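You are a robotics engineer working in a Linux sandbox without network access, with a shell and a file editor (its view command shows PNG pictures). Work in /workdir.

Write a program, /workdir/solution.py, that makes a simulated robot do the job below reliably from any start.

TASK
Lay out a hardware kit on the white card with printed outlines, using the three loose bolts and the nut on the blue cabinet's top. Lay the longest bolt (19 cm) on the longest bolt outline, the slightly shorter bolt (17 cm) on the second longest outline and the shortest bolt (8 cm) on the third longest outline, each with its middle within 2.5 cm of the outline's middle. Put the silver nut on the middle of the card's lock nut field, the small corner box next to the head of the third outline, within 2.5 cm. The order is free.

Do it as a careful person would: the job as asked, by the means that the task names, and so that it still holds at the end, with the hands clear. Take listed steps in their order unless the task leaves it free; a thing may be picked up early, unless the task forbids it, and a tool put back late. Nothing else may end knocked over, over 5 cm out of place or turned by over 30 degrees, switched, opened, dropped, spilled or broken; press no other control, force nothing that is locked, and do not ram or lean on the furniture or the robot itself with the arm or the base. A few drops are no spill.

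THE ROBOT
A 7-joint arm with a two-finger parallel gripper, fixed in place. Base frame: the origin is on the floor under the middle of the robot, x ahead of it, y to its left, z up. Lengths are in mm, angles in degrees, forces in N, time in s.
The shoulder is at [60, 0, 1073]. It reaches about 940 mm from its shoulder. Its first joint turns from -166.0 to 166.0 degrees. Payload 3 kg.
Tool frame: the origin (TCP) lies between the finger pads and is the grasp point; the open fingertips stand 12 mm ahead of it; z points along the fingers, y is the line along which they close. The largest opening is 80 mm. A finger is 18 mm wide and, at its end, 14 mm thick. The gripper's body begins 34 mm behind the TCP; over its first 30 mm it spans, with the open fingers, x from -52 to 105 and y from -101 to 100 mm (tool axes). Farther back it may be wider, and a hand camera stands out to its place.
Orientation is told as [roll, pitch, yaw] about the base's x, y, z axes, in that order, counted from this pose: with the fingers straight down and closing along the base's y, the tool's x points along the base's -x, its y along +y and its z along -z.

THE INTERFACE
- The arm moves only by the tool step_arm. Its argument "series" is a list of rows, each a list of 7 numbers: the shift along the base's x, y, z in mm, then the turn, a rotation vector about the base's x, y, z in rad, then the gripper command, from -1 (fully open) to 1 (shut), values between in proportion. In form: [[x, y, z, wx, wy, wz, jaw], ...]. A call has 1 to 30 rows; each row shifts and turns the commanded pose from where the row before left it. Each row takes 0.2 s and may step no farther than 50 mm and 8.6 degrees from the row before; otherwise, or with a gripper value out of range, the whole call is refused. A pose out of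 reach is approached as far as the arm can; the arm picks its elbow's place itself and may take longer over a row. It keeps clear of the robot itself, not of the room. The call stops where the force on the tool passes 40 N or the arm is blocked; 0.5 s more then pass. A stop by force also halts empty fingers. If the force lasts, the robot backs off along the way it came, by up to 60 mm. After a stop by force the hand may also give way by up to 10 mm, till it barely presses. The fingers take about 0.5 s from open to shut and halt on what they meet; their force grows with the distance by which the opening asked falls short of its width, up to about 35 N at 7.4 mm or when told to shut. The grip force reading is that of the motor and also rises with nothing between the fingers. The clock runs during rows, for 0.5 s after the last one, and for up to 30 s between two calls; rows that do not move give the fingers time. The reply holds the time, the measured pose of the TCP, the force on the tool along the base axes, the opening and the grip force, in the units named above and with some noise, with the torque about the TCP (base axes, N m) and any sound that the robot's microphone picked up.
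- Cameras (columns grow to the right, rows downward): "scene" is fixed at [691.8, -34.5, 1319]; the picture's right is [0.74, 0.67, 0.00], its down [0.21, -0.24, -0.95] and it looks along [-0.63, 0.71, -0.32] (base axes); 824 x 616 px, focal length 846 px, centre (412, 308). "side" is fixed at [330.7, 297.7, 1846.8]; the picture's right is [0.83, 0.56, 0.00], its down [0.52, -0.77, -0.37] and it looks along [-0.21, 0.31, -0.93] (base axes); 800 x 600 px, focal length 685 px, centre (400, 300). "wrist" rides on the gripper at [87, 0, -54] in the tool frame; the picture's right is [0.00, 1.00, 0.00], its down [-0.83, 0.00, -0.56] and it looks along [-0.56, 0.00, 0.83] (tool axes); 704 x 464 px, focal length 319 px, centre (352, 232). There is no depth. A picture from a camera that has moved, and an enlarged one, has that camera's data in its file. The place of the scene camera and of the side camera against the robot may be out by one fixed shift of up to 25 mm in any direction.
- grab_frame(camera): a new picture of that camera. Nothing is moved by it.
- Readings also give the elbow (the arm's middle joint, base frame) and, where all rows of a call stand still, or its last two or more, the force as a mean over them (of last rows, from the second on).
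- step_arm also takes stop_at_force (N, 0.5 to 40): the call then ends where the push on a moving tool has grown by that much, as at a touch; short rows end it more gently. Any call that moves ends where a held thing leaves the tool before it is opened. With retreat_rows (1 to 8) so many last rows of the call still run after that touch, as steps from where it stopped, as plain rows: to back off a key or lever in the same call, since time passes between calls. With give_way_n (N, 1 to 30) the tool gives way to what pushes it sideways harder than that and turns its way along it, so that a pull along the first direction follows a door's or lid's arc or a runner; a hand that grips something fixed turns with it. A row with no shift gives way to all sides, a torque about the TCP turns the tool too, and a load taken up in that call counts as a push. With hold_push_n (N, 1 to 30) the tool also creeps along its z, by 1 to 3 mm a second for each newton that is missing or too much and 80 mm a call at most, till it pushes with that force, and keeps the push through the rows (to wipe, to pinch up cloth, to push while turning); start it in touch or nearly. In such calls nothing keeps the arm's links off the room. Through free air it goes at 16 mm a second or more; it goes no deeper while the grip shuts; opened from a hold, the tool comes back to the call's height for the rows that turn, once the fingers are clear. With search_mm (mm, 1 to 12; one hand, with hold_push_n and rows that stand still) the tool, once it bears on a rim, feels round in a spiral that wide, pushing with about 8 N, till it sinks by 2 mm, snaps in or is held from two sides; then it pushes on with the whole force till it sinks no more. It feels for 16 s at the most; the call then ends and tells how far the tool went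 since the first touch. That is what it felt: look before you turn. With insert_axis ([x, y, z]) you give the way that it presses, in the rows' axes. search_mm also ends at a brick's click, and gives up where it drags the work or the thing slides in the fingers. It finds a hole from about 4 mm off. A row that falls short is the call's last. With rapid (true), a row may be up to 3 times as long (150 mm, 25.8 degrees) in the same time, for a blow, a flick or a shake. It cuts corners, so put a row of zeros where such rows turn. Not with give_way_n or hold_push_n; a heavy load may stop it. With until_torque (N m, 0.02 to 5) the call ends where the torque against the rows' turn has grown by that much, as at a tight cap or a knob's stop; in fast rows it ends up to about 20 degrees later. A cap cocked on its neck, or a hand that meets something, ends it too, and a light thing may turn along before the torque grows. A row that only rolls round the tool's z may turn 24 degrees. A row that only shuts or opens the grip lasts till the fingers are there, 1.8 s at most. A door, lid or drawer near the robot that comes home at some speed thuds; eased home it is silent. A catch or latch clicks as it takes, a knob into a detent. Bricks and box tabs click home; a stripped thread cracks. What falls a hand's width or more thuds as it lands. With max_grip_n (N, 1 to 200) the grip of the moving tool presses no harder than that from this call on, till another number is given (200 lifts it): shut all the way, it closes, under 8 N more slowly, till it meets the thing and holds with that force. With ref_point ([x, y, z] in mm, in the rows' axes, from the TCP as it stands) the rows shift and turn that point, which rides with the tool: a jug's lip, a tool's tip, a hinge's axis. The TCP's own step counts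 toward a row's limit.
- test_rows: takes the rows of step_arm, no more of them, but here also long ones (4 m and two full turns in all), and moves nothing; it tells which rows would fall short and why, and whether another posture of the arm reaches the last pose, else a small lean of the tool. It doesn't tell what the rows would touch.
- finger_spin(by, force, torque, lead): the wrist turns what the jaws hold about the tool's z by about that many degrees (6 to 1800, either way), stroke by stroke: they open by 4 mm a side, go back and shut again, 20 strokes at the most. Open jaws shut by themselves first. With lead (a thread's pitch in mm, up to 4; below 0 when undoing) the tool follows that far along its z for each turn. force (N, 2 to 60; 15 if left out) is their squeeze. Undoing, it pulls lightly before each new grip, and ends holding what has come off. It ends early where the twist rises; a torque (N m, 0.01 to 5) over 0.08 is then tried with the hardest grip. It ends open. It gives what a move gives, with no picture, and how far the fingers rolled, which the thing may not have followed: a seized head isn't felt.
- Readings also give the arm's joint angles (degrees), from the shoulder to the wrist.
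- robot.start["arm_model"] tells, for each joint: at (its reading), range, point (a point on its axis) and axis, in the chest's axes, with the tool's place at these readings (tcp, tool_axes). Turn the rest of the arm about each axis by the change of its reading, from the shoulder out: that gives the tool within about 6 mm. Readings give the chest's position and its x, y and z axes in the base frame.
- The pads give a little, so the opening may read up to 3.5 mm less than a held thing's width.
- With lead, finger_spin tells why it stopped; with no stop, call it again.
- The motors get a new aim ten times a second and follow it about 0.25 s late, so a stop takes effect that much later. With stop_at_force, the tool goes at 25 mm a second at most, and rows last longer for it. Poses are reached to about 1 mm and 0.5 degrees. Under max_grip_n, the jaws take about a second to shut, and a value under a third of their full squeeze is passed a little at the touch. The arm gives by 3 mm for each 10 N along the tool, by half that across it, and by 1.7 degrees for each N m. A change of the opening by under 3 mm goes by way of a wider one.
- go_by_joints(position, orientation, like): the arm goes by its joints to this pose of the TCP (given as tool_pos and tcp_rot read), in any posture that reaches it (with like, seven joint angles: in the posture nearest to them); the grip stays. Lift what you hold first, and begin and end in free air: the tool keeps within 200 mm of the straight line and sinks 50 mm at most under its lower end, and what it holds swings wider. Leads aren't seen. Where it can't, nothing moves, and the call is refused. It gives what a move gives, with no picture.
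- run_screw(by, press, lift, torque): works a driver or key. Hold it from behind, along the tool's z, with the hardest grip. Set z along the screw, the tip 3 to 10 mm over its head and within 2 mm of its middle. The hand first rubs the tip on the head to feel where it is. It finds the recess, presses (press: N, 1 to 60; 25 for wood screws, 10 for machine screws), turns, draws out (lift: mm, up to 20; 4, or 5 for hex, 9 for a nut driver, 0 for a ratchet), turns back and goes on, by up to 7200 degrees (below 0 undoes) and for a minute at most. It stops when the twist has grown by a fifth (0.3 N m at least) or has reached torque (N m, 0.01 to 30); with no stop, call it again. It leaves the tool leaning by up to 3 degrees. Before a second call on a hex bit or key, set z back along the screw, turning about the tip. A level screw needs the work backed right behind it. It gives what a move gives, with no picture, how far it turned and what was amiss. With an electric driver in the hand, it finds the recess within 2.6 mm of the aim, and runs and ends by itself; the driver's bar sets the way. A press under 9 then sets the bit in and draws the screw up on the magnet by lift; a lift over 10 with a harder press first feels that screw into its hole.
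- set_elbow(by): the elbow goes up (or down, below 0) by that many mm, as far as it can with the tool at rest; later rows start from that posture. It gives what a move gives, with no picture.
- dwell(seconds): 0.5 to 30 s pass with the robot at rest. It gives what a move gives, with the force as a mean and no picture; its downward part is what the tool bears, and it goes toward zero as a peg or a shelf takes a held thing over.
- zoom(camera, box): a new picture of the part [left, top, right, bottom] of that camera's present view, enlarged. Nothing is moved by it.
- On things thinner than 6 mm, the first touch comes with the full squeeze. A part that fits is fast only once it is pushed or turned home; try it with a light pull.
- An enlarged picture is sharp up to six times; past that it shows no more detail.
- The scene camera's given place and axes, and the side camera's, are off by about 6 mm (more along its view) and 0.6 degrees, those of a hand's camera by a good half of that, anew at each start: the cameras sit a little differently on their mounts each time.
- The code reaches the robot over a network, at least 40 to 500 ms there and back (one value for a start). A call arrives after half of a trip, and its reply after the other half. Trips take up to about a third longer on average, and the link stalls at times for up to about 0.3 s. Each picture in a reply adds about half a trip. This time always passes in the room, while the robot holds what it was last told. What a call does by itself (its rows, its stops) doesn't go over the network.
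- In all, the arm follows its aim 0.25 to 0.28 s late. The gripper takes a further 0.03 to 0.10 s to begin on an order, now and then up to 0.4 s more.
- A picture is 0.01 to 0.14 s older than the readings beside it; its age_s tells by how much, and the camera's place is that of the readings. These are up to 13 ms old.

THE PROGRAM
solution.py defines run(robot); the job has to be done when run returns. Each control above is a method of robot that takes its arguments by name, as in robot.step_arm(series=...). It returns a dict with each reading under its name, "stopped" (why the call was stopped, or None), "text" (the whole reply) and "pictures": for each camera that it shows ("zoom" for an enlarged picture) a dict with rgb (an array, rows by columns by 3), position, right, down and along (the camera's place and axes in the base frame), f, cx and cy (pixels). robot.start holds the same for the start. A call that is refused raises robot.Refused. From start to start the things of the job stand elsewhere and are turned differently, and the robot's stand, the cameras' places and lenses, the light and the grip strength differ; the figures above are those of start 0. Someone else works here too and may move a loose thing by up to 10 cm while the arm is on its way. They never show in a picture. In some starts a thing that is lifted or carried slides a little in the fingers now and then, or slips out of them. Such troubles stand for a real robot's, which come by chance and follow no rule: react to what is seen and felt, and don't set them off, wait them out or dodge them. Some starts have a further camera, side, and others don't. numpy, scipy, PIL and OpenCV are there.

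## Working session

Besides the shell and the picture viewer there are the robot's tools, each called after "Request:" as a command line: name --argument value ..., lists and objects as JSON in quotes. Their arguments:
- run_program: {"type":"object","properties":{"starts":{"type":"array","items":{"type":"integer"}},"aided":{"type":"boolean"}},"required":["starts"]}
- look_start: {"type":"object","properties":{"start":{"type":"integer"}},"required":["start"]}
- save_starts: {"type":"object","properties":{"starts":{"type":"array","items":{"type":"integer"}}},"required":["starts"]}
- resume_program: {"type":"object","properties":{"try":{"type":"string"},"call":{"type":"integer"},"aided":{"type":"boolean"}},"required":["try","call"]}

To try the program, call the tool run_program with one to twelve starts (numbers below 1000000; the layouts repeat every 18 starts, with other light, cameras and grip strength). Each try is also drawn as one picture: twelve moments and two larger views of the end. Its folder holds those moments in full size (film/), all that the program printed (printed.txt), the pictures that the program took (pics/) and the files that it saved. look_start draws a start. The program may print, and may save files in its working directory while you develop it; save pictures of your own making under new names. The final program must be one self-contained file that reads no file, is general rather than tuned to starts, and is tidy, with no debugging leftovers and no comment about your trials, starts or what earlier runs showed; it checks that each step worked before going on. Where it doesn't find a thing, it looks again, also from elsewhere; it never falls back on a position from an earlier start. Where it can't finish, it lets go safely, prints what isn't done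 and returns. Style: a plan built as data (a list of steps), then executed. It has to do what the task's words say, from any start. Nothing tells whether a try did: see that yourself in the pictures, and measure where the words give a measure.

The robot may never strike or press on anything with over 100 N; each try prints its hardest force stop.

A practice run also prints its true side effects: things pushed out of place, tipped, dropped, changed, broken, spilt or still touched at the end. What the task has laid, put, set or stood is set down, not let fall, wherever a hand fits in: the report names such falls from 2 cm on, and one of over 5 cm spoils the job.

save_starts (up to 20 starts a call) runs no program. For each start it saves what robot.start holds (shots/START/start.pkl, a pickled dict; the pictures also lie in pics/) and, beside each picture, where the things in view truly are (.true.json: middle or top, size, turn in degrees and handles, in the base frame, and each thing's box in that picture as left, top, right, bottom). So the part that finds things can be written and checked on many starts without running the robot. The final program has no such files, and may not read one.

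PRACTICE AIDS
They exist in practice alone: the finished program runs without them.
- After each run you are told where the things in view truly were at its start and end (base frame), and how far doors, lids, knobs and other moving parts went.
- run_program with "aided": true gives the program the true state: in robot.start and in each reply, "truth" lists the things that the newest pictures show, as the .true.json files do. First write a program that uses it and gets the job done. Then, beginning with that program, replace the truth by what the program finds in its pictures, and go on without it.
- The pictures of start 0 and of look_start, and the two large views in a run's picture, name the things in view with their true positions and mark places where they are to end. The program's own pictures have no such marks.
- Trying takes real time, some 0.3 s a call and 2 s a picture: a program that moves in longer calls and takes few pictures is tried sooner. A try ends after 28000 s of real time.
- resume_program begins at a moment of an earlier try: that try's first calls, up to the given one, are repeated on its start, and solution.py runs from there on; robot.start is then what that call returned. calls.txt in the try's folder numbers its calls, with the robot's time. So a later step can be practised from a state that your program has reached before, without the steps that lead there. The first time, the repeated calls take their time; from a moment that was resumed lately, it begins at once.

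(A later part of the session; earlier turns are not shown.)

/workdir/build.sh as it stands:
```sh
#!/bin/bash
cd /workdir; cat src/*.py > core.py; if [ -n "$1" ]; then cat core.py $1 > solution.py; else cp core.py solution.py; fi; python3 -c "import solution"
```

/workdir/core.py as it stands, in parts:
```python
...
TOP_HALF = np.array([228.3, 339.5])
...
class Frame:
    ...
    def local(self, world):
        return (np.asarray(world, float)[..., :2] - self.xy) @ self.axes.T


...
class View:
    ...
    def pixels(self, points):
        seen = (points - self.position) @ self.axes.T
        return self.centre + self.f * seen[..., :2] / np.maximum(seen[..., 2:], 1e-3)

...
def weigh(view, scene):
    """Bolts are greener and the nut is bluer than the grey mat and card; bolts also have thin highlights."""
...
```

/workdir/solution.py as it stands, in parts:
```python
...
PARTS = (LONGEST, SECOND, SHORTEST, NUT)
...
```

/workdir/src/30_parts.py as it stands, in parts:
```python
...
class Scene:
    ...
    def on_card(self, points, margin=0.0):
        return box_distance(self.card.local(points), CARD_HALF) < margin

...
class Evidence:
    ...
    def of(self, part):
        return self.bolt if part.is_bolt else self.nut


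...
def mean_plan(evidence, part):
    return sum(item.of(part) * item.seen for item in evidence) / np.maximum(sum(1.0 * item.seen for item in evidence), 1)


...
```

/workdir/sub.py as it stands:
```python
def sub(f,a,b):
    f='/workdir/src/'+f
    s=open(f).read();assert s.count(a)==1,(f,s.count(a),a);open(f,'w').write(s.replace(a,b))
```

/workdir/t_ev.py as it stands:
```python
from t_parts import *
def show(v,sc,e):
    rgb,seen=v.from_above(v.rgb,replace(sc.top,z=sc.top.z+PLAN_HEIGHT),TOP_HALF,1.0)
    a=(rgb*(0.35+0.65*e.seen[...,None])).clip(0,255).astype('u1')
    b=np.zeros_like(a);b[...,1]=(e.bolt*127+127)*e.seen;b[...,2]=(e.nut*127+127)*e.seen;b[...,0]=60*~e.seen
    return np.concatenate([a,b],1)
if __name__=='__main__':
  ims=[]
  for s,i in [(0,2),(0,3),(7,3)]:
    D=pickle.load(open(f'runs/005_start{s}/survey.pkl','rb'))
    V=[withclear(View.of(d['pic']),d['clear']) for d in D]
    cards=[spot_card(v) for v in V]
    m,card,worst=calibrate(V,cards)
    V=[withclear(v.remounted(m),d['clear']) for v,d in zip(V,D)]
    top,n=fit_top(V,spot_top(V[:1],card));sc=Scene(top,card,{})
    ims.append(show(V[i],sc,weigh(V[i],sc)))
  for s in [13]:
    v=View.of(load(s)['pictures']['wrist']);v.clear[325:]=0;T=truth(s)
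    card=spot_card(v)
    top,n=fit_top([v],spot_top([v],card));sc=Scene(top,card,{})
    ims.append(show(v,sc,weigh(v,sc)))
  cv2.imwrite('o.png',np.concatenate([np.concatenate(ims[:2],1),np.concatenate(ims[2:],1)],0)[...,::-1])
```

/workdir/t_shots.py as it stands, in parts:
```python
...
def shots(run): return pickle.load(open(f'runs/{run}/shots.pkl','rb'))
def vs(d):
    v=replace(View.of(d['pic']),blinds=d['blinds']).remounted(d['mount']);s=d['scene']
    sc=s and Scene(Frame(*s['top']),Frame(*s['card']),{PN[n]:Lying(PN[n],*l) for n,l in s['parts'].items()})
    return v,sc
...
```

```bash
cd /workdir && cat src/50_arm.py src/60_job.py
```

```text
# ---------------------------------------------------------------- the arm

class Trouble(Exception):
    """A step didn't work out."""


class Blocked(Trouble):
    """There is no room; by is the part in the way, if it is one."""

    def __init__(self, message, by):
        super().__init__(message)
        self.by = by


class Arm:
    """Straight moves between poses, the grip, and pictures from the hand."""

    def __init__(self, robot):
        self.robot = robot
        self.reading = robot.start
        self.opening = min(self.width, FULL_OPENING)
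        self.aim = self.pose

    @property
    def width(self):
        return self.reading["gripper_width"]

    @property
    def pose(self):
        """The measured pose, its yaw unwound by the last joint's angle."""
        position = np.array(self.reading["tool_pos"], float)
        roll, pitch, yaw = self.reading["tcp_rot"]
        near = bearing(position - SHOULDER) - self.reading["joint angles"][6]
        return Pose(position, near + wrapped(yaw - near), pitch, roll)

    @staticmethod
    def rows(start, goal, step, turn):
        change = goal.numbers - start.numbers
        count = int(np.ceil(max(np.linalg.norm(change[:3]) / step, np.abs(change[3:]).sum() / turn) - 0.01))
        way = [Pose(q[:3], *q[3:]) for q in np.linspace(start.numbers, goal.numbers, count + 1)]
        return [[*(b.position - a.position), *Rotation.from_matrix(b.rotation @ a.rotation.T).as_rotvec()]
                for a, b in zip(way, way[1:])]

    def send(self, rows, **options):
        """Runs the rows; False where they were cut short."""
        jaw = 1 - 2 * self.opening / FULL_OPENING
        series = [[float(value) for value in (*row, jaw)] for row in rows]
        for first in range(0, len(series), 30):
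            try:
                self.reading = self.robot.step_arm(series=series[first:first + 30], **options)
            except self.robot.Refused as refusal:
                self.aim = self.pose
                raise Trouble(f"a move was refused ({refusal})") from refusal
            if self.reading["stopped"] or "out of reach" in self.reading["text"]:
                self.aim = self.pose
                return False
        return True

    def move(self, *way, step=40.0, turn=8.0):
        rows = [row for a, b in zip((self.aim, *way), way) for row in self.rows(a, b, step, turn)]
        if self.send(rows + [STILL]):
            self.aim = way[-1]
        elif self.reading["stopped"] or np.abs(self.pose.numbers - way[-1].numbers).max() > 4:
            raise Trouble(f"the arm was held up ({self.reading['stopped'] or 'out of reach'})")

    def trim(self):
        """Takes up what the measured pose falls short of the aim."""
        aim, self.aim = self.aim, self.pose
        self.move(aim)

    def feel(self, goal, force, step, quick=0.0):
        """Goes to the goal or to a touch, the first so many mm in longer steps."""
        start = self.aim
        length = np.linalg.norm(goal.position - start.position)
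        near = start.shifted((goal.position - start.position) * np.clip(quick / max(length, 1e-6), 0, 1))
        if self.send(self.rows(start, near, 3.5, 8) + self.rows(near, goal, step, 8) + [STILL], stop_at_force=force):
            self.aim = goal

    def ease_off(self):
        """Rises just out of touch."""
        touch = self.pose.position[2]
        for _ in range(3):
            if self.pose.position[2] < touch + 0.5:
                self.move(self.aim.shifted([0, 0, 0.8]))

    @property
    def wound_up(self):
        """Whether the first joint has wandered from the arm's bearing towards its stop."""
        return abs(self.reading["joint angles"][0] - bearing(self.pose.position - SHOULDER)) > 60

    def unwind(self):
        """Turns the first joint back to the arm's bearing; the hand ends where it was."""
        pose, joints = self.pose, self.reading["joint angles"]
        like = [bearing(pose.position - SHOULDER), 0.0, 0.0, joints[3], 0.0, joints[5], -pose.twist]
        with suppress(self.robot.Refused):
            self.reading = self.robot.go_by_joints(position=self.reading["tool_pos"],
                                                   orientation=self.reading["tcp_rot"], like=like)
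        self.aim = self.pose

    def grip(self, opening):
        self.opening = opening
        self.send([STILL] * 3)

    def look(self, held=None):
        """A picture from the hand's camera, with the fingers and what they hold as its blinds."""
        hand = self.pose
        blinds = [hand.points(list(product((-11.5, 11.5), side * (self.width / 2 + np.array(across)), along)))
                  for side, (across, along) in product((-1, 1), FINGER_BLINDS)]
        if held:
            level = replace(hand, position=hand.points([0, 0, 7]), pitch=0.0, roll=0.0)
            reach = held.length / 2 + 30 if held.is_bolt else 14
            blinds.append(level.points(list(product((-reach, min(reach, 110)), (-14, 14), (-11, 14)))))
        picture = self.robot.grab_frame(camera="wrist")["pictures"]["wrist"]
        return replace(View.of(picture), blinds=tuple(blinds))


# ---------------------------------------------------------------- the job

class Job:
    """What is known of the scene, and the actions from which the plan's steps are made."""

    def __init__(self, robot):
        self.robot = robot
        self.arm = Arm(robot)
        self.mount = np.zeros(6)    # the hand camera's mounting error
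        self.scene = None
        self.held = None            # the grasp on the part in the hand
        self.misses = {}            # how far each part lay from its outline's middle when last checked

    # ---- moving and looking

    def travel(self, goal, top=None):
        """Goes to a pose; the hand turns only where it is clear of the walls."""
        top, start = top or self.scene.top, self.arm.aim
        way = [goal]
        if np.abs(goal.numbers - start.numbers)[3:].sum() > 3:
            way = [pulled_in(start, top), pulled_in(goal, top), goal]
        pace = dict(step=25.0, turn=6.0) if self.held else {}
        self.arm.move(*way, **pace)

    def unwind(self):
        """Gives the arm its full range back, at a place where that hardly moves the hand."""
        outwards = bearing(self.scene.top.xy - SHOULDER[:2])
        upright = Pose(SHOULDER + at_height(UPRIGHT[0] * heading(outwards), UPRIGHT[1]), outwards)
        self.travel(pulled_in(upright, self.scene.top))
        self.arm.unwind()

    def observe(self):
        """Brings the scene up to date from where the hand is. Gives the card, if seen, and the parts' matches."""
        held = self.held and self.held.lying.part
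        view = self.arm.look(held).remounted(self.mount)
        card = follow_card(view, self.scene.card)
        if card:
            self.scene = replace(self.scene, card=card)
        evidence = [weigh(view, self.scene)]
        matches = find_parts(evidence, self.scene)
        matches.pop(held, None)
        parts = {part: match.lying for part, match in matches.items() if match.sure}
        for part, lying in self.scene.parts.items():
            if part in parts:
                continue
            if share_seen(lying, evidence, self.scene) < 0.4:
                parts[part] = lying
            elif match := follow_part(lying, evidence, self.scene):
                parts[part], matches[part] = match.lying, match
        self.scene = replace(self.scene, parts=parts)
        return card, matches

    def look_at(self, xy, turn=0.0, height=220.0):
        self.arm.opening = FULL_OPENING
        self.travel(viewpoint(xy, self.scene.top.angle + turn, height, self.scene.top))
        return self.observe()

    def search(self, part):
        """Looks over the top, from two directions, until the part is seen whole."""
        top = self.scene.top
        spots = [(top.world(xy), turn) for turn in (0, 90) for xy in product((70, -90), (0, 200, -200))]
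        hints = 3
        while spots:
            match = self.look_at(*spots.pop(0))[1].get(part)
            if match and match.sure:
                return
            if match and hints:
                hints -= 1
                spots.insert(0, (match.lying.xy, 90 * (hints % 2)))
        raise Trouble(f"the {part.name} isn't to be seen on the cabinet's top")

    # ---- the survey

    def sight_card(self):
        """The card, roughly, from any camera; failing that, from new pictures with the hand elsewhere."""
        cameras = list(self.robot.start["pictures"])
        for swing in (None, 0, 45, 90, -45):
            if swing is not None:
                self.arm.move(Pose(SHOULDER + at_height(330 * heading(swing), 250.0), swing))
            for camera in cameras:
                view = View.of(self.robot.grab_frame(camera=camera)["pictures"][camera])
                card = spot_card(view)
                if card and print_match(view, card) > MIN_PRINT_MATCH:
                    return card
        raise Trouble("the card isn't to be seen")

    def survey(self):
        """Finds the card, the top and the parts, and calibrates the hand's camera on the card."""
        arm = self.arm
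        card = self.sight_card()
        outwards = bearing(card.xy - SHOULDER[:2])
        arm.opening = FULL_OPENING
        arm.move(arm.aim.at(max(arm.aim.position[2], card.z + 200)),
                 Pose(at_height(card.xy - 90 * heading(outwards), card.z + 310), outwards, 5.0))
        views = [arm.look()]
        cards = [spot_card(views[0])]
        top = cards[0] and spot_top(views, cards[0])
        if not top:
            raise Trouble("the card and the cabinet's rim aren't to be seen from above")
        poses = [Pose(at_height(top.world([-100, y]), top.z + 280), top.angle, 5.0) for y in (150, -150)]
        for turn, pitch, back, height in ((-70, 18, 20, 250), (100, -10, 110, 220)):
            xy = cards[0].xy - back * heading(top.angle + turn) - 40 * heading(top.angle)
            poses.append(Pose(at_height(xy, top.z + height), top.angle + turn, pitch))
        for pose in poses:
            self.travel(pulled_in(replace(pose, yaw=unwound(pose.yaw, pose.position[:2])), top), top)
            views.append(arm.look())
            cards.append(spot_card(views[-1]))
        sightings = [(view, card) for view, card in zip(views, cards) if card]
        mount, card, misfit = calibrate(*zip(*sightings))
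        if len(sightings) < 4 or misfit > 0.7:
            raise Trouble("the views of the card don't agree")
        views = [view.remounted(mount) for view in views]
        top, support = fit_top(views, replace(top, z=card.z - CARD_THICKNESS))
        if support < 120:
            raise Trouble("too little of the cabinet's rim was seen")
        scene = Scene(top, card, {})
        matches = find_parts([weigh(view, scene) for view in views], scene)
        self.mount = mount
        self.scene = replace(scene, parts={part: match.lying for part, match in matches.items() if match.sure})

    # ---- handling

    def approach(self, part):
        """Brings the hand over the part, looking anew till it lies where it was last seen. Gives the plan for it."""
        expected = None
        for _ in range(6):
            if part not in self.scene.parts:
                self.search(part)
                expected = None
            scene, lying = self.scene, self.scene.parts[part]
            plan = plan_grasp(lying, scene) or plan_nudge(lying, scene)
            if plan is None:
                if not scene.neighbour(lying):
                    self.scene = scene.without(part)
                raise Blocked(f"the hand has no room at the {part.name}", scene.neighbour(lying))
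            if expected and misplacement(lying, expected) < 8:
                self.arm.opening = plan.opening
                self.travel(plan.pose.backed_off(HOVER))
                return plan
            expected = lying
            self.arm.opening = FULL_OPENING
            self.travel(plan.pose.backed_off(HOVER + 3.5 * max(0, -plan.pose.pitch)))
            if part not in self.observe()[1] or part not in self.scene.parts:
                if part not in self.look_at(lying.xy)[1]:
                    self.scene = self.scene.without(part)
        raise Trouble(f"the {part.name} isn't where it was seen")

    def lower(self, pose, beyond):
        """Brings the empty fingers down to a pose and a little beyond, or to a touch."""
        arm = self.arm
        arm.move(pose.backed_off(20), step=12.0)
        arm.trim()
        arm.feel(pose.backed_off(-beyond), 2.5, 1.0, quick=10.0)

    def nudge(self, part, nudge):
        arm = self.arm
        self.lower(nudge.pose, 1.0)
        if arm.pose.position[2] < nudge.pose.position[2] + 5:
            arm.feel(arm.aim.shifted(nudge.shift), 12.0, 3.0)
            arm.move(arm.aim.shifted(-3 * nudge.shift / np.linalg.norm(nudge.shift)))
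        arm.move(arm.aim.backed_off(HOVER), step=20.0)
        lying = self.scene.parts[part]
        self.scene = self.scene.without(part)
        self.look_at(lying.xy + nudge.shift[:2])

    def reach_for(self, part):
        """Brings the open fingers over a part, first nudging it clear if need be. Gives the grasp for it."""
        self.misses.pop(part, None)
        if self.arm.wound_up:
            self.unwind()
        for _ in range(5):
            plan = self.approach(part)
            if isinstance(plan, Grasp):
                return plan
            self.nudge(part, plan)
        raise Trouble(f"the {part.name} can't be nudged clear")

    def pick(self, grasp):
        arm, part = self.arm, grasp.lying.part
        self.lower(grasp.pose, 3.5)
        self.scene = self.scene.without(part)
        if arm.pose.position[2] > grasp.pose.position[2] + grasp.bite + 1.5:
            raise Trouble(f"the fingers met something above the {part.name}")
        if self.scene.on_card(arm.pose.points(fingertips(grasp.opening)), 2).any():
            arm.ease_off()      # closing fingers would drag the card
        arm.grip(0.0)
        if not 0.4 * part.shank < arm.width < part.head + 3:
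            arm.grip(grasp.opening)
            raise Trouble(f"the fingers didn't close on the {part.name} (opening {arm.width:.1f} mm)")
        self.held = replace(grasp, pose=grasp.pose.at(arm.pose.position[2]))
        arm.move(arm.aim.shifted([0, 0, CARRY]), step=10.0)
        self.check_hold()

    def check_hold(self):
        part = self.held.lying.part
        if self.arm.width < 0.4 * part.shank:
            self.held = None
            raise Trouble(f"the {part.name} slipped out of the fingers")

    def pose_on_outline(self, grasp):
        goal = self.scene.goal(grasp.lying.part)
        cost, pose = release_pose(grasp, goal, self.scene)
        if not np.isfinite(cost):
            raise Blocked(f"there is no room on the outline of the {goal.part.name}", self.scene.neighbour(goal))
        return pose

    def carry_to_outline(self):
        """Carries the held part over its outline, following the card; gives the pose that sets it down."""
        checked = None
        for _ in range(4):
            goal, pose = self.scene.goal(self.held.lying.part), self.pose_on_outline(self.held)
            self.travel(pose.shifted([0, 0, CARRY - CARD_THICKNESS]))
            self.check_hold()
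            if checked and misplacement(goal, checked) < 8:
                return pose
            checked = goal
            if not self.observe()[0]:
                raise Trouble("the card isn't where it was seen")
        raise Trouble("the card keeps moving")

    def carry_aside(self):
        """Carries the held part over the nearest free place on the mat; gives the pose that sets it down."""
        arm, grasp, scene = self.arm, self.held, self.scene
        part, angle = grasp.lying.part, grasp.lying.angle + arm.aim.yaw - grasp.pose.yaw
        arm.move(arm.aim.at(grasp.pose.position[2] + CARRY), step=10.0)
        places = scene.top.world(grid(TOP_HALF - 60, 20.0)).reshape(-1, 2)
        for xy in sorted(places, key=lambda xy: np.linalg.norm(xy - arm.aim.position[:2])):
            goal = Lying(part, xy, angle)
            if not scene.on_card(goal.axis, 35).any() and not scene.neighbour(goal):
                cost, pose = release_pose(grasp, goal, scene)
                if cost < 5:
                    self.travel(pose.shifted([0, 0, CARRY]))
                    self.scene = scene.with_part(goal)
                    return pose
        raise Trouble(f"there is no free place for the {part.name}")

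    def set_down(self, pose):
        """Lowers the held part until it rests."""
        arm = self.arm
        arm.move(pose.shifted([0, 0, 24]), step=10.0)
        arm.trim()
        below = pose.shifted([0, 0, -CARD_THICKNESS - 3])
        arm.feel(below, 4.0, 1.0, quick=14.0)
        self.check_hold()
        if arm.pose.position[2] > pose.position[2] + 2.5:
            arm.feel(below, 14.0, 1.0)      # a bolt that has tipped in the fingers comes level
            self.check_hold()
        if arm.pose.position[2] > pose.position[2] + 7:
            raise Trouble(f"something is under the {self.held.lying.part.name}")

    def let_go(self):
        """Opens the fingers just clear of the ground, so that they don't drag the card, and lifts them."""
        arm, part = self.arm, self.held.lying.part
        arm.ease_off()
        arm.grip(part.across + LETTING_GO)
        self.held = None
        arm.move(arm.aim.backed_off(HOVER), step=15.0)

    def recover(self):
        """Gets the hand empty and clear after trouble, and looks at the card afresh."""
        arm = self.arm
        with suppress(Trouble):
            if self.held:
                self.check_hold()
                self.set_down(self.carry_aside())
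        with suppress(Trouble):
            if self.held:
                arm.feel(arm.aim.at(self.scene.top.z + FINGER_REACH), 3.0, 1.0)
                self.let_go()
            elif self.scene and arm.aim.position[2] < self.scene.top.z + FINGER_REACH + CARRY - 5:
                arm.move(arm.aim.backed_off(HOVER), step=15.0)
            if self.scene:
                self.check()

    # ---- the steps

    def check(self):
        """Looks at the card from above, and notes how far each part lies from its outline's middle."""
        for turn, height in ((0, 220), (0, 280), (60, 250), (-50, 250)):
            card, matches = self.look_at(self.scene.card.xy, turn, height)
            unclear = [part for part, match in matches.items()
                       if not match.sure and self.scene.on_card(match.lying.xy)]
            if card and not unclear:
                break
        else:
            if not card:
                raise Trouble("the card isn't to be seen")
        self.misses = {part: misplacement(match.lying, self.scene.goal(part))
                       for part, match in matches.items() if match.sure}

    def is_laid(self, part, within=ON_TARGET):
        return self.misses.get(part, np.inf) < within

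    def lay(self, part):
        """Takes a part to its outline."""
        if self.is_laid(part):
            return
        grasp = self.reach_for(part)
        self.pose_on_outline(grasp)     # the outline has to be free before the part is lifted
        self.pick(grasp)
        self.set_down(self.carry_to_outline())
        self.let_go()
        self.check()
        if not self.is_laid(part):
            raise Trouble(f"the {part.name} doesn't lie on its outline")

    def shift(self, part):
        """Takes a part that is in the way to a free place on the mat."""
        self.pick(self.reach_for(part))
        self.set_down(self.carry_aside())
        self.let_go()
        self.check()

    def inspect(self):
        """The last look, with the hand clear; gives the parts that have to be laid again."""
        self.check()
        return [part for part in reversed(PARTS) if not self.is_laid(part)]


@dataclass(frozen=True)
class Step:
    action: str             # a method of Job
    part: Part = None
    tries: int = 3

    def __str__(self):
        return f"{self.action} {self.part.name}" if self.part else self.action


# From the card's front to its back, so that a part is seldom carried over those already laid.
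PLAN = [
    Step("survey"),
    Step("lay", NUT, tries=6),
    Step("lay", SHORTEST, tries=6),
    Step("lay", SECOND, tries=6),
    Step("lay", LONGEST, tries=6),
    Step("inspect", tries=4),
]


def execute(job, plan):
    """Works through the steps. One that fails is tried again, once any part in its way is shifted."""
    steps = list(plan)
    while steps:
        step = steps.pop(0)
        try:
            left = getattr(job, step.action)(*([step.part] if step.part else []))
            if left and step.tries > 1:
                steps += [*(Step("lay", part) for part in left), replace(step, tries=step.tries - 1)]
        except Trouble as trouble:
            print(f"{step}: {trouble}")
            job.recover()
            if step.tries > 1:
                steps.insert(0, replace(step, tries=step.tries - 1))
                if isinstance(trouble, Blocked) and trouble.by:
                    steps.insert(0, Step("shift", trouble.by, tries=1))
            elif job.scene is None:
                return


def run(robot):
    job = Job(robot)
    execute(job, PLAN)
    for part in PARTS:
        if job.is_laid(part, TOLERANCE):
            print(f"done: the {part.name} lies on its outline, {job.misses[part]:.0f} mm off")
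        else:
            print(f"NOT DONE: the {part.name} doesn't lie on its outline")
```

```bash
cd /workdir && cat t_shots.py && cat dev_tail.py && cat runs/018_start22/dev.txt | cut -c1-220 && cat runs/018_start22/printed.txt | tail -30
```

```text
from t_ev import *
import sys
PN={p.name:p for p in PARTS}
def shots(run): return pickle.load(open(f'runs/{run}/shots.pkl','rb'))
def vs(d):
    v=replace(View.of(d['pic']),blinds=d['blinds']).remounted(d['mount']);s=d['scene']
    sc=s and Scene(Frame(*s['top']),Frame(*s['card']),{PN[n]:Lying(PN[n],*l) for n,l in s['parts'].items()})
    return v,sc
def oncard(run,i,half=(150,130)):
    v,sc=vs(shots(run)[i]);e=weigh(v,sc);im=show(v,sc,e);w=im.shape[1]//2
    c=(sc.top.local(sc.card.xy)+TOP_HALF).astype(int)
    a=im[max(c[1]-130,0):c[1]+130];return cv2.resize(np.concatenate([a[:,max(c[0]-110,0):c[0]+110],a[:,w+max(c[0]-110,0):w+c[0]+110]],1),(880,520),interpolation=cv2.INTER_CUBIC)
if __name__=='__main__':
    ims=[oncard('007_start7',17),oncard('007_start3',17),oncard('007_start7',14),oncard('007_start7',19)]
    cv2.imwrite('o.png',np.concatenate([np.concatenate(ims[:2],1),np.concatenate(ims[2:],1)],0)[...,::-1])


# ======== development only
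import pickle, time as _time
_NAMES={LONGEST:'counted extra long bolt',SECOND:'counted long bolt',SHORTEST:'spare medium bolt',NUT:'counted lock nut'}
_log=open('dev.txt','w');_shots=[];_run=run
def _say(*a): print(*a,file=_log,flush=True)
class _Spy:
    def __init__(s,r): s.r=r;s.start=r.start;s.Refused=r.Refused;s.truth=None;s.job=None
    def grab_frame(s,**k):
        f=s.r.grab_frame(**k);s.truth=f.get('truth');s.pic=f['pictures'][k['camera']];return f
    def step_arm(s,**k):
        r=s.r.step_arm(**k)
        _say('    step',r['time'],len(k['series']),k.get('stop_at_force',''),r['tool_pos'],r['tcp_rot'],'w',r['gripper_width'],'F',r['ft_force'],'j',[round(a) for a in r['joint angles']],(r['stopped'] or '')[:70],*[l for l in r['text'].split('\n') if 'reach' in l or 'sound' in l or 'hear' in l])
        return r
    def go_by_joints(s,**k):
        r=s.r.go_by_joints(**k);_say('    joints',r['time'],r['tool_pos'],r['tcp_rot'],r['joint angles'],r['stopped']);return r
def _wrap(name):
    f=getattr(Job,name)
    def g(s,*a,**k):
        d=[]
        for x in a:
            if isinstance(x,Part):d.append(x.name)
            if isinstance(x,Grasp):d.append(f'{x.pose.numbers.round(1)} open {x.opening} bite {x.bite:.1f} room {x.pose.room(s.scene.top):.0f} stretch {x.pose.stretch:.0f}')
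            if isinstance(x,Nudge):d.append(f'{x.pose.numbers.round(1)} shift {x.shift.round()} room {x.pose.room(s.scene.top):.0f}')
            if isinstance(x,Pose):d.append(f'{x.numbers.round(1)} room {x.room(s.scene.top):.0f}')
        _say(name,*d)
        try: return f(s,*a,**k)
        except Trouble as t:
            _say('  TROUBLE in',name,t);raise
    setattr(Job,name,g)
for _n in ['survey','lay','search','nudge','pick','carry_to_outline','set_down','carry_aside','let_go','recover','check','inspect','unwind','shift']:_wrap(_n)
_look=Arm.look
def _l(s,held=None):
    v=_look(s,held);j=s.robot.job
    _shots.append(dict(pic=s.robot.pic,blinds=v.blinds,truth=s.robot.truth,held=held and held.name,time=s.reading['time'],mount=j.mount,
        scene=j.scene and dict(top=(j.scene.top.xy,j.scene.top.angle,j.scene.top.z),card=(j.scene.card.xy,j.scene.card.angle,j.scene.card.z),parts={p.name:(l.xy,l.angle) for p,l in j.scene.parts.items()})))
    return v
Arm.look=_l
_obs=Job.observe
def _o(s):
    t0=_time.process_time();card,matches=_obs(s);T={t['name']:t for t in s.robot.truth or []}
    o=f'  obs#{len(_shots)-1} {_time.process_time()-t0:.1f}s card '
    if card:
        t=T.get('next kit card');o+=str((card.xy-t['centre'][:2]).round(1)) if t else str(card.xy.round())
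    for p,m in matches.items():
        t=T.get(_NAMES[p]);o+=f' | {p.name[:4]} '
        if t:
            e=Frame(np.array(t['centre'][:2]),t['yaw'],0).local(m.lying.xy);o+=f"e{e[0]:.1f},{e[1]:.1f},{wrapped(m.lying.angle-t['yaw']-180)*p.is_bolt:.0f}"
        else:o+=f'@{m.lying.xy.round()},{m.lying.angle:.0f}'
        o+=f" f{m.fill:.2f} s{m.seen:.2f}{' SURE' if m.sure else ''}"
    _say(o);return card,matches
Job.observe=_o
_init=Job.__init__
def _i(s,r): _init(s,r);r.job=s
Job.__init__=_i
def run(robot):
    try:_run(_Spy(robot))
    finally: pickle.dump(_shots,open('shots.pkl','wb'))
survey
    step 381.9 4  [311.5, 371.4, 1268.0] [-0.2, 4.8, 56.0] w 79.8 F [0.9, -0.1, 0.7] j [51, -16, 4, 106, 1, 95, -1] 
    step 387.8 8  [154.1, 579.0, 1233.8] [-0.3, 5.0, 45.1] w 79.8 F [0.0, -1.0, 0.6] j [61, 9, 21, 83, 0, 93, 37] 
    step 391.5 9  [366.1, 365.5, 1234.1] [-0.2, 4.9, 45.2] w 79.8 F [-0.1, 0.3, -0.4] j [50, -12, 0, 107, 0, 90, 5] 
    step 395.8 12  [316.2, 426.7, 1205.0] [0.2, 18.0, -25.0] w 79.8 F [0.0, -0.5, 0.2] j [47, -10, 5, 110, 18, 84, 74] 
    step 402.7 26  [423.6, 354.7, 1174.7] [-0.1, -10.0, 145.2] w 79.8 F [-0.2, -0.3, 0.0] j [50, -9, -8, 113, 9, 78, -106] 
lay lock nut
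  TROUBLE in lay the hand has no room at the lock nut
recover
check
    step 416.8 16  [333.4, 415.3, 1180.6] [-0.1, 5.9, 45.2] w 79.8 F [0.1, 0.3, 0.7] j [50, -8, 6, 110, 2, 83, 10] 
  obs#5 3.0s card [-0.3  0.2] | seco e-0.1,-0.5,-1 f0.92 s1.00 SURE | shor e0.2,-0.7,-1 f0.88 s1.00 SURE | long e-0.6,-0.4,-1 f0.87 s1.00 SURE | lock e1.9,-0.7,0 f0.82 s1.00 SURE
shift second longest bolt
    step 424.1 13  [381.4, 461.9, 1020.6] [-0.2, 0.1, 130.4] w 79.8 F [0.0, -0.9, -0.9] j [49, 6, 6, 120, -1, 55, -75] 
  obs#6 2.6s card [0.2 0.7] | seco e-0.1,0.1,-0 f0.94 s0.85 | shor e0.2,-0.0,1 f0.91 s0.69 | long e-0.6,-0.2,-0 f0.87 s0.82 | lock e1.2,6.8,0 f0.90 s1.00 SURE
    step 428.8 2  [373.7, 471.4, 1021.4] [-0.2, 0.1, 131.3] w 26.0 F [0.0, -0.4, 0.2] j [50, 6, 7, 119, -1, 55, -74] 
pick [374.7 472.8 975.8 130.9   0.    0. ] open 26.0 bite 6.9 room 149 stretch 492
    step 430.7 4  [373.6, 471.6, 995.4] [-0.2, 0.1, 131.3] w 26.0 F [0.9, 1.0, -0.2] j [50, 8, 7, 120, -1, 52, -74] 
    step 432.0 2  [374.5, 472.6, 995.6] [0.2, -0.2, 130.8] w 26.0 F [-0.3, 0.3, -0.1] j [49, 8, 7, 120, -1, 52, -74] 
    step 436.3 18 2.5 [374.7, 473.2, 975.0] [0.2, -0.2, 130.8] w 26.0 F [0.3, -0.6, -0.3] j [49, 10, 7, 121, -1, 50, -74] stopped in row 17: the force on the tool changed by as much as was ask
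    step 437.6 2  [374.7, 473.2, 975.0] [0.2, -0.2, 130.8] w 26.0 F [0.0, 0.4, 0.7] j [49, 10, 7, 121, -1, 50, -74] 
    step 439.0 2  [374.5, 473.2, 976.3] [0.2, -0.2, 130.8] w 26.0 F [0.0, 0.3, 1.0] j [49, 10, 7, 121, -1, 50, -74] 
    step 440.7 3  [374.4, 473.2, 976.2] [0.2, -0.2, 130.8] w 11.3 F [-0.1, -0.4, -0.4] j [49, 10, 7, 121, -1, 50, -74] 
    step 442.7 5  [374.5, 472.7, 1014.2] [0.2, -0.2, 130.8] w 11.3 F [-0.6, 0.2, -1.9] j [49, 7, 8, 119, -1, 55, -74] 
carry_aside
    step 444.0 2  [374.5, 472.8, 1014.2] [0.2, -0.2, 130.8] w 11.3 F [-0.2, -0.4, -1.3] j [49, 7, 8, 119, -1, 55, -74] 
    step 446.2 6  [461.9, 552.9, 1010.1] [0.1, 0.2, 130.9] w 11.3 F [-0.8, 0.0, -0.4] j [48, 27, 7, 90, -4, 63, -75] 
set_down [461.7 553.2 973.2 130.8   0.    0. ] room 31
    step 447.8 3  [461.9, 553.0, 997.3] [0.1, 0.2, 130.9] w 11.3 F [0.2, -0.8, -1.0] j [48, 28, 7, 91, -4, 62, -75] 
    step 449.1 2  [462.0, 553.0, 996.8] [-0.2, -0.2, 130.8] w 11.3 F [-0.1, -0.4, -1.2] j [48, 28, 7, 91, -4, 61, -75] 
    step 453.5 21 4.0 [461.8, 552.7, 973.7] [-0.1, -0.2, 130.9] w 11.3 F [0.7, 0.6, -1.3] j [48, 29, 7, 93, -4, 58, -75] stopped in row 17: the force on the tool changed by as much as was ask
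let_go
    step 454.8 2  [461.8, 552.7, 974.1] [-0.1, -0.2, 130.9] w 11.3 F [0.6, -0.6, -0.4] j [48, 29, 7, 93, -4, 58, -75] 
    step 456.2 2  [461.9, 552.9, 974.9] [-0.2, -0.2, 130.9] w 11.3 F [0.0, -0.1, -1.3] j [48, 29, 7, 93, -4, 59, -75] 
    step 458.3 3  [461.9, 552.9, 974.8] [-0.1, -0.2, 130.9] w 20.5 F [-0.5, -0.2, 0.0] j [48, 29, 7, 93, -4, 59, -75] 
    step 460.0 4  [462.1, 552.8, 1019.6] [-0.1, -0.2, 130.9] w 20.5 F [-0.4, -0.4, 0.0] j [48, 26, 8, 90, -4, 64, -75] 
check
    step 463.7 14  [332.2, 417.8, 1180.1] [0.1, 6.1, 44.6] w 80.0 F [-0.5, -1.2, 0.3] j [50, -8, 6, 110, 2, 84, 11] 
  obs#7 3.9s card [0.2 0. ] | seco e-1.7,2.2,-3 f0.98 s1.00 SURE | shor e0.1,-0.5,-1 f0.89 s1.00 SURE | long e-0.7,-0.2,-1 f0.87 s1.00 SURE | lock e-0.9,-2.4,0 f0.89 s1.00 SURE
lay lock nut
    step 472.1 4  [310.4, 456.3, 1072.5] [0.3, -15.0, 44.5] w 80.0 F [0.4, 0.2, -1.4] j [51, -11, 11, 135, -3, 41, 20] 
  obs#8 3.0s card [0.2 0.1] | shor e-0.0,-0.6,-2 f0.87 s1.00 SURE | seco e-1.2,-79.9,4 f0.78 s0.86 | long e-0.8,-0.8,-1 f0.91 s0.82 | lock e-2.5,-3.9,0 f0.61 s1.00 SURE
    step 477.5 3  [332.9, 476.9, 1019.7] [-0.1, 0.2, 44.7] w 36.2 F [-0.8, -0.2, -0.6] j [50, 4, 10, 122, -1, 55, 16] 
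pick [333.3 476.3 975.8  45.    0.    0. ] open 36.0 bite 5.5 room 221 stretch 474
    step 479.3 4  [332.8, 476.9, 995.8] [-0.1, 0.1, 44.7] w 36.2 F [0.7, -0.7, 0.8] j [50, 5, 10, 124, -1, 51, 17] 
    step 480.6 2  [332.9, 475.8, 996.0] [-0.1, 0.1, 45.2] w 36.2 F [-0.1, 0.3, -0.5] j [50, 5, 10, 124, -1, 51, 16] 
    step 484.9 18 2.5 [333.5, 476.1, 975.2] [-0.1, 0.1, 45.1] w 36.2 F [0.6, -1.0, -0.1] j [50, 7, 10, 125, -2, 48, 16] stopped in row 16: the force on the tool changed by as much as was ask
    step 486.1 2  [333.4, 476.4, 976.1] [-0.1, 0.1, 45.2] w 36.2 F [0.1, -0.8, 0.0] j [50, 7, 10, 125, -2, 48, 16] 
    step 487.9 3  [333.4, 476.4, 975.9] [-0.1, 0.1, 45.2] w 18.5 F [-0.5, -0.9, 0.0] j [50, 7, 10, 125, -2, 48, 16] 
    step 489.8 5  [333.1, 476.3, 1013.7] [-0.1, 0.1, 45.1] w 18.5 F [0.5, -0.1, 0.5] j [50, 4, 11, 123, -1, 54, 16] 
carry_to_outline
    step 491.7 4  [263.3, 455.5, 1010.5] [0.2, -0.1, 44.7] w 18.5 F [-0.3, -0.8, -0.4] j [52, -4, 14, 133, 2, 51, 20] 
  obs#9 1.4s card [ 1.  -0.3] | shor e-0.2,-11.3,15 f0.84 s0.27
    step 495.1 2  [264.2, 456.7, 1010.7] [0.1, 0.0, 44.9] w 18.5 F [0.1, 0.6, 0.2] j [52, -4, 14, 133, 1, 51, 20] 
set_down [265.  456.2 975.9  45.    0.    0. ] room 283
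    step 496.7 3  [264.5, 456.8, 999.3] [0.1, -0.1, 44.9] w 18.5 F [0.4, 0.5, 0.1] j [52, -3, 14, 133, 1, 49, 20] 
    step 498.1 2  [264.9, 456.0, 1000.2] [0.1, -0.1, 44.9] w 18.5 F [-0.1, -0.4, -0.6] j [52, -3, 14, 133, 1, 50, 20] 
    step 502.6 21 4.0 [265.5, 456.3, 975.1] [0.1, 0.0, 44.9] w 18.5 F [-0.9, -0.5, -0.2] j [52, -1, 14, 135, 0, 46, 21] stopped in row 18: the force on the tool changed by as much as was ask
let_go
    step 503.9 2  [265.6, 456.2, 976.1] [0.1, -0.1, 44.9] w 18.5 F [0.9, 0.8, 0.7] j [52, -1, 14, 135, 0, 46, 21] 
    step 505.6 3  [265.6, 456.1, 976.1] [0.1, -0.1, 44.9] w 30.5 F [0.0, -0.6, -0.9] j [52, -1, 14, 135, 0, 46, 21] 
    step 507.4 4  [265.1, 456.2, 1020.6] [0.1, -0.1, 44.9] w 30.5 F [-0.2, -0.7, 0.8] j [51, -5, 14, 132, 2, 53, 20] 
check
    step 509.6 6  [332.5, 415.5, 1178.9] [-0.1, 5.9, 45.1] w 80.3 F [-0.1, 0.8, 0.5] j [46, -8, 10, 111, 2, 83, 10] 
  obs#10 3.3s card [-0.4 -0.2] | seco e-1.6,2.3,-3 f0.98 s1.00 SURE | shor e-0.6,-0.1,-1 f0.87 s1.00 SURE | long e0.1,0.3,-1 f0.87 s1.00 SURE | lock e-2.7,0.6,0 f0.51 s1.00 SURE
  TROUBLE in lay the lock nut doesn't lie on its outline
recover
check
    step 514.8 2  [332.4, 415.7, 1178.6] [-0.1, 6.0, 45.1] w 80.3 F [-0.4, -0.7, -0.8] j [46, -8, 10, 111, 2, 83, 10] 
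  obs#11 3.2s card [-0.4 -0.2] | seco e-1.3,2.4,-3 f0.97 s1.00 SURE | shor e-0.4,-0.1,-1 f0.86 s1.00 SURE | long e0.0,0.4,-1 f0.86 s1.00 SURE | lock e-2.6,0.8,0 f0.48 s1.00 SURE
lay lock nut
    step 521.0 6  [257.7, 444.4, 1020.0] [-0.1, -0.1, 59.7] w 80.3 F [-0.9, 0.6, 0.1] j [50, -7, 15, 135, 2, 52, 4] 
  obs#12 1.4s card [0.3 0.5] | shor e-0.4,-0.6,-3 f0.89 s0.82 | lock e-0.5,-2.6,0 f0.91 s1.00 SURE
    step 524.3 2  [257.1, 448.3, 1020.3] [0.0, -0.1, 60.0] w 36.4 F [-0.4, 0.9, 0.0] j [50, -7, 16, 134, 2, 52, 5] 
pick [258.1 449.4 975.8  60.    0.    0. ] open 36.0 bite 5.5 room 294 stretch 418
    step 526.3 4  [257.9, 449.0, 995.2] [0.0, -0.1, 60.0] w 36.4 F [0.1, 0.2, 0.3] j [50, -4, 16, 136, 2, 48, 5] 
    step 527.6 2  [257.8, 449.0, 995.3] [0.0, -0.1, 60.0] w 36.4 F [0.4, -0.3, -0.3] j [50, -4, 16, 136, 2, 48, 5] 
    step 531.7 18 2.5 [257.7, 448.8, 975.0] [0.0, -0.1, 60.0] w 36.4 F [0.0, 0.1, 0.1] j [50, -2, 16, 137, 1, 46, 6] stopped in row 16: the force on the tool changed by as much as was ask
    step 533.1 2  [257.8, 448.9, 976.2] [0.0, -0.1, 60.0] w 36.4 F [0.2, 0.1, -0.1] j [50, -2, 16, 137, 1, 46, 6] 
    step 534.8 3  [257.8, 448.9, 976.1] [0.0, -0.1, 60.0] w 18.3 F [0.3, -0.3, 0.0] j [50, -2, 16, 137, 1, 46, 6] 
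    step 536.7 5  [257.6, 448.7, 1013.5] [0.0, -0.1, 60.0] w 18.3 F [-0.3, -0.1, -0.1] j [50, -6, 16, 134, 2, 51, 5] 
carry_to_outline
    step 538.1 2  [264.0, 456.0, 1010.8] [0.0, 0.1, 60.0] w 18.3 F [0.2, 0.2, -0.7] j [50, -4, 16, 133, 1, 51, 5] 
  obs#13 1.4s card [0.3 0.4] | shor e-1.0,-1.9,-0 f0.90 s0.37
    step 541.3 1  [264.1, 456.1, 1010.7] [0.0, 0.1, 60.0] w 18.3 F [-1.2, 0.2, -0.3] j [50, -4, 16, 133, 1, 51, 5] 
set_down [264.2 455.8 976.1  60.    0.    0. ] room 285
    step 542.8 3  [264.6, 455.5, 999.5] [0.0, 0.1, 60.0] w 18.3 F [0.0, -0.1, -0.9] j [50, -3, 16, 133, 1, 50, 5] 
    step 544.1 2  [264.5, 456.6, 1000.5] [0.0, 0.1, 60.0] w 18.3 F [0.0, 0.7, -0.2] j [50, -3, 16, 133, 1, 50, 5] 
    step 548.6 21 4.0 [264.1, 456.4, 975.9] [0.0, 0.1, 60.0] w 18.3 F [0.2, -0.2, 0.2] j [50, -1, 16, 135, 0, 46, 6] stopped in row 18: the force on the tool changed by as much as was ask
let_go
    step 550.0 2  [264.4, 456.5, 977.0] [0.0, 0.1, 60.0] w 18.3 F [0.3, 0.1, -0.6] j [50, -1, 16, 135, 0, 46, 6] 
    step 551.8 3  [264.4, 456.5, 976.9] [0.0, 0.1, 60.0] w 30.4 F [-0.8, -0.6, -0.3] j [50, -1, 16, 135, 0, 46, 6] 
    step 553.5 4  [264.5, 456.5, 1021.9] [0.0, 0.1, 60.0] w 30.4 F [0.3, 0.3, -0.3] j [49, -5, 16, 132, 2, 53, 5] 
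check
    step 555.6 6  [333.4, 417.0, 1179.6] [0.1, 6.0, 44.9] w 80.1 F [0.0, -0.4, 0.7] j [43, -8, 12, 110, 3, 83, 10] 
  obs#14 2.9s card [0.3 0.4] | seco e-1.1,2.9,-3 f0.97 s1.00 SURE | shor e-0.6,0.1,-1 f0.88 s1.00 SURE | long e0.3,0.6,-1 f0.86 s1.00 SURE | lock e-1.8,1.1,0 f0.54 s1.00 SURE
lay shortest bolt
lay second longest bolt
    step 562.9 14  [455.3, 564.3, 1018.3] [0.0, 0.2, 128.3] w 80.1 F [0.2, -0.2, -0.6] j [42, 28, 16, 88, -9, 65, -68] 
  obs#15 2.1s card [ 0.2 -0.1] | seco e-1.1,0.9,-0 f0.95 s0.95 | long e0.3,1.6,1 f0.93 s0.60
    step 567.6 2  [453.6, 563.2, 1017.9] [0.0, 0.2, 130.8] w 26.2 F [1.0, 0.4, 0.3] j [42, 28, 17, 88, -9, 65, -71] 
pick [454.1 562.9 972.8 130.9   0.    0. ] open 26.0 bite 7.1 room 29 stretch 609
    step 569.3 4  [453.8, 562.6, 992.9] [0.0, 0.1, 130.7] w 26.2 F [-1.0, 0.3, 1.1] j [43, 29, 14, 90, -8, 62, -71] 
    step 570.6 2  [453.9, 562.6, 993.0] [0.0, 0.2, 130.7] w 26.2 F [-0.6, -0.2, 0.3] j [43, 29, 14, 90, -8, 62, -71] 
    step 574.7 18 2.5 [453.7, 563.0, 972.4] [0.0, 0.2, 130.7] w 26.2 F [-0.2, -0.6, -0.5] j [43, 30, 14, 91, -8, 59, -71] stopped in row 15: the force on the tool changed by as much as was ask
    step 576.5 3  [453.7, 563.0, 972.5] [0.0, 0.2, 130.8] w 11.0 F [-0.3, 0.1, -0.6] j [43, 30, 14, 91, -9, 59, -71] 
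    step 578.4 5  [454.0, 563.4, 1010.7] [0.0, 0.2, 130.7] w 11.0 F [0.3, -0.4, -1.1] j [43, 28, 15, 89, -8, 64, -71] 
carry_to_outline
    step 580.8 7  [364.1, 476.3, 1010.7] [0.0, -0.2, 135.2] w 11.0 F [0.2, 0.3, -1.4] j [40, 7, 18, 120, -2, 54, -76] 
  obs#16 1.6s card [0.3 0.1] | shor e-0.6,0.5,1 f0.93 s0.59 | long e0.3,0.3,-0 f0.91 s0.65 | lock e1.8,-0.6,0 f0.78 s0.21
    step 584.4 2  [364.2, 476.3, 1010.7] [0.0, -0.2, 135.2] w 11.0 F [0.5, -1.1, -1.2] j [40, 7, 18, 120, -2, 54, -76] 
set_down [362.9 476.9 975.5 135.1   0.    0. ] room 157
    step 585.9 3  [364.1, 476.3, 999.2] [0.0, -0.2, 135.2] w 11.0 F [-0.3, 0.4, -1.4] j [40, 8, 18, 120, -3, 52, -76] 
    step 587.3 2  [362.5, 477.3, 999.9] [0.0, -0.2, 135.2] w 11.0 F [-0.2, -0.8, -1.8] j [40, 8, 18, 120, -3, 52, -76] 
    step 591.7 21 4.0 [362.1, 477.7, 974.9] [0.0, 0.0, 135.2] w 11.0 F [-0.3, -0.8, 0.9] j [40, 10, 18, 122, -4, 49, -75] stopped in row 18: the force on the tool changed by as much as was ask
let_go
    step 593.2 2  [362.2, 477.4, 975.8] [0.0, -0.2, 135.2] w 11.0 F [-0.5, 0.7, -1.7] j [40, 10, 18, 122, -4, 49, -75] 
    step 594.9 3  [362.2, 477.5, 975.8] [0.0, -0.2, 135.2] w 20.0 F [0.2, 0.9, 0.2] j [40, 10, 18, 122, -4, 49, -75] 
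    step 596.7 4  [362.5, 477.2, 1021.6] [0.0, -0.2, 135.2] w 20.0 F [0.8, 1.0, -0.3] j [39, 6, 19, 119, -2, 55, -76] 
check
    step 600.5 14  [333.4, 416.1, 1181.0] [0.1, 5.7, 45.3] w 80.0 F [0.2, -0.8, 0.0] j [36, -8, 19, 110, 4, 83, 9] 
  obs#17 2.2s card [0.1 0.6] | seco e-0.3,-0.3,-1 f0.91 s1.00 SURE | shor e-0.5,-0.0,-1 f0.88 s1.00 SURE | long e-0.5,-0.4,-1 f0.87 s1.00 SURE | lock e-1.7,1.3,0 f0.54 s1.00 SURE
lay longest bolt
inspect
check
    step 604.8 2  [333.4, 416.2, 1180.9] [0.1, 5.7, 45.3] w 80.0 F [0.5, -1.3, -0.1] j [36, -8, 19, 110, 4, 83, 8] 
  obs#18 2.4s card [0.2 0.6] | seco e-0.4,-0.3,-0 f0.90 s1.00 SURE | shor e-0.4,-0.0,-1 f0.87 s1.00 SURE | long e-0.5,-0.5,-1 f0.87 s1.00 SURE | lock e-2.0,1.7,0 f0.44 s1.00 SURE
lay lock nut: the hand has no room at the lock nut
lay lock nut: the lock nut doesn't lie on its outline
done: the longest bolt lies on its outline, 3 mm off
done: the second longest bolt lies on its outline, 1 mm off
done: the shortest bolt lies on its outline, 1 mm off
done: the lock nut lies on its outline, 4 mm off
```

```bash
cd /workdir && cat > t_nut.py <<'EOF'
from t_shots import *
S=shots('018_start22');out=[]
for i in (7,8,10,12,14,18):
    d=S[i];v,sc=vs(d);t={t['name']:t for t in d['truth']}['counted lock nut']
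    print(i,t)
    c=v.pixels(np.array(t['centre'],float)).astype(int)
    r=30
    crop=v.rgb[max(c[1]-r,0):c[1]+r,max(c[0]-r,0):c[0]+r].astype(np.uint8)
    e=weigh(v,sc);k=(sc.top.local(np.array(t['centre'][:2]))+TOP_HALF).astype(int)
    ev=((e.nut[k[1]-30:k[1]+30,k[0]-30:k[0]+30]+1)*127).astype(np.uint8)
    out.append(np.concatenate([cv2.resize(crop,(240,240),interpolation=cv2.INTER_CUBIC),cv2.resize(np.dstack([ev]*3),(240,240),interpolation=cv2.INTER_NEAREST)],0))
cv2.imwrite('o.png',np.concatenate(out,1)[...,::-1])
EOF
python3 t_nut.py
```

```text
7 {'name': 'counted lock nut', 'centre': [330.0, 473.0, 972.0], 'size': [22.0, 19.0, 12.0], 'yaw': 167.0, 'tilt': 141, 'foot_top_z': [959.0, 986.0]}
8 {'name': 'counted lock nut', 'centre': [330.0, 473.0, 972.0], 'size': [22.0, 19.0, 12.0], 'yaw': 167.0, 'tilt': 141, 'foot_top_z': [959.0, 986.0]}
10 {'name': 'counted lock nut', 'centre': [257.0, 447.0, 969.0], 'size': [22.0, 19.0, 12.0], 'yaw': 165.0, 'tilt': 180, 'foot_top_z': [963.0, 975.0]}
12 {'name': 'counted lock nut', 'centre': [257.0, 447.0, 969.0], 'size': [22.0, 19.0, 12.0], 'yaw': 165.0, 'tilt': 180, 'foot_top_z': [963.0, 975.0]}
14 {'name': 'counted lock nut', 'centre': [264.0, 455.0, 969.0], 'size': [22.0, 19.0, 12.0], 'yaw': 179.0, 'tilt': 180, 'foot_top_z': [963.0, 975.0]}
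18 {'name': 'counted lock nut', 'centre': [264.0, 455.0, 969.0], 'size': [22.0, 19.0, 12.0], 'yaw': 179.0, 'tilt': 180, 'foot_top_z': [963.0, 975.0]}
```

View /workdir/o.png

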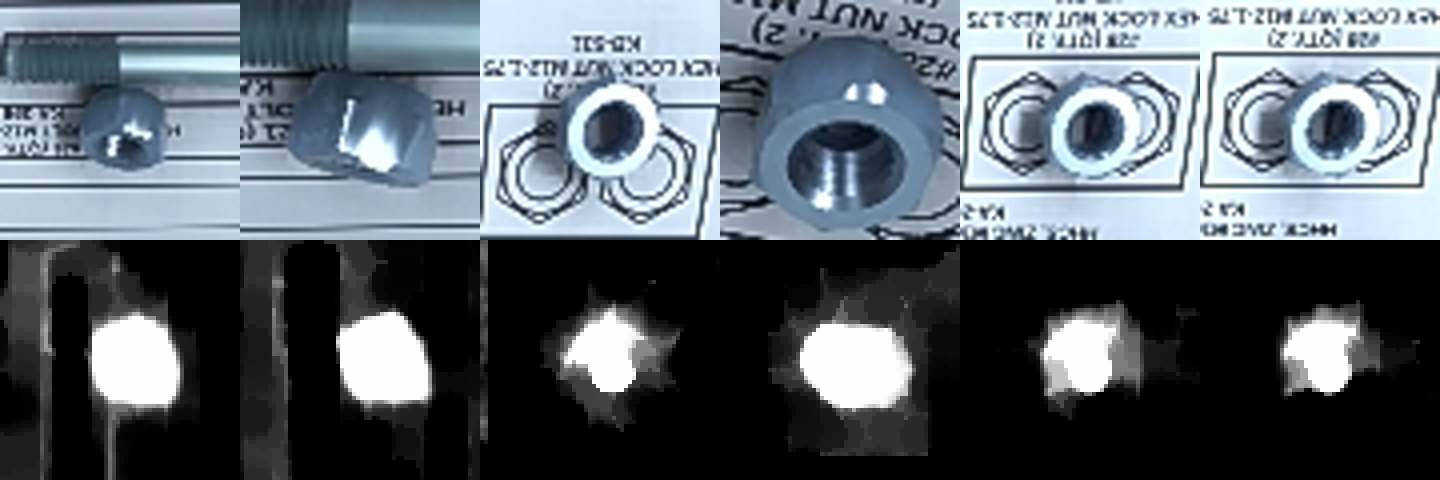

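```bash
cd /workdir && python3 - <<'EOF'
from sub import sub
sub('60_job.py','''            unclear = [part for part, match in matches.items()
                       if not match.sure and self.scene.on_card(match.lying.xy)]
            if card and not unclear:
                break
''','''            unclear = any(not match.sure and self.scene.on_card(match.lying.xy) for match in matches.values())
            if card and not unclear and len(self.scene.parts) == len(PARTS):
                break
''')
sub('30_parts.py','''    return sum(item.of(part) * item.seen for item in evidence) / np.maximum(sum(1.0 * item.seen for item in evidence), 1)
''','''    counts = np.sum([item.seen for item in evidence], axis=0)
    return sum(item.of(part) * item.seen for item in evidence) / np.maximum(counts, 1)
''')
EOF
./build.sh; awk 'length>118{print FILENAME": "FNR": "length}' solution.py; python3 -m pyflakes solution.py 2>&1 | head; python3 - <<'EOF'
import re,ast
s=open('/workdir/solution.py').read()
t=ast.parse(s)
names=set()
for n in ast.walk(t):
    if isinstance(n,(ast.FunctionDef,ast.ClassDef)):names.add(n.name)
    if isinstance(n,ast.Name) and isinstance(n.ctx,ast.Store):names.add(n.id)
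    if isinstance(n,ast.arg):names.add(n.arg)
    if isinstance(n,ast.alias):names.add(n.asname or n.name)
for n in sorted(names):
    if len(re.findall(r'\b'+re.escape(n)+r'\b',s))<2:print('once:',n)
EOF
grep -n -i -E "truth|start [0-9]|trial|debug|pickle|open\(" solution.py; cat t_parts.py | head -40
```

```text
python3.13: No module named pyflakes
once: __str__
from core import *
from util import *
import time
NAMES={LONGEST:'counted extra long bolt',SECOND:'counted long bolt',SHORTEST:'spare medium bolt',NUT:'counted lock nut'}
def withclear(v,c):
    v.__dict__['clear']=c.astype(np.float32);return v
def rep(found,T,dl=0):
    o=''
    for p in PARTS:
        t=T.get(NAMES[p])
        if p not in found: o+=' |   --  ';continue
        m=found[p]
        if t is None: o+=f' | ?? f{m.fill:.2f} s{m.seen:.2f}';continue
        e=Frame(np.array(t['centre'][:2])+dl,t['yaw'],0).local(m.lying.xy)
        o+=f" | {e[0]:.1f},{e[1]:.1f} {wrapped(m.lying.angle-t['yaw']-180)*p.is_bolt:.1f} f{m.fill:.2f} s{m.seen:.2f} {'SURE' if m.sure else ''}{min(m.lead,999):.0f}"
    return o
if __name__=='__main__':
  for s in [0,12,7]:
    D=pickle.load(open(f'runs/005_start{s}/survey.pkl','rb'))
    V=[withclear(View.of(d['pic']),d['clear']) for d in D]
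    cards=[spot_card(v) for v in V]
    m,card,worst=calibrate(V,cards);print(m.round(2),card,worst)
    V=[withclear(v.remounted(m),d['clear']) for v,d in zip(V,D)]
    top,n=fit_top(V,spot_top(V[:1],card));sc=Scene(top,card,{})
    t=time.time();E=[weigh(v,sc) for v in V];t1=time.time()
    print(s,'all',n,rep(find_parts(E,sc),truth(s)),round(t1-t,1),round(time.time()-t1,1))
    for e in E: print('     ',rep(find_parts([e],sc),truth(s)))
  for s in range(18):
    v=View.of(load(s)['pictures']['wrist']);v.clear[325:]=0;T=truth(s)
    card=spot_card(v)
    if card is None or 'next kit card' not in T: continue
    top,n=fit_top([v],spot_top([v],card));sc=Scene(top,card,{})
    print(s,rep(find_parts([weigh(v,sc)],sc),T,card.xy-T['next kit card']['centre'][:2]))
```

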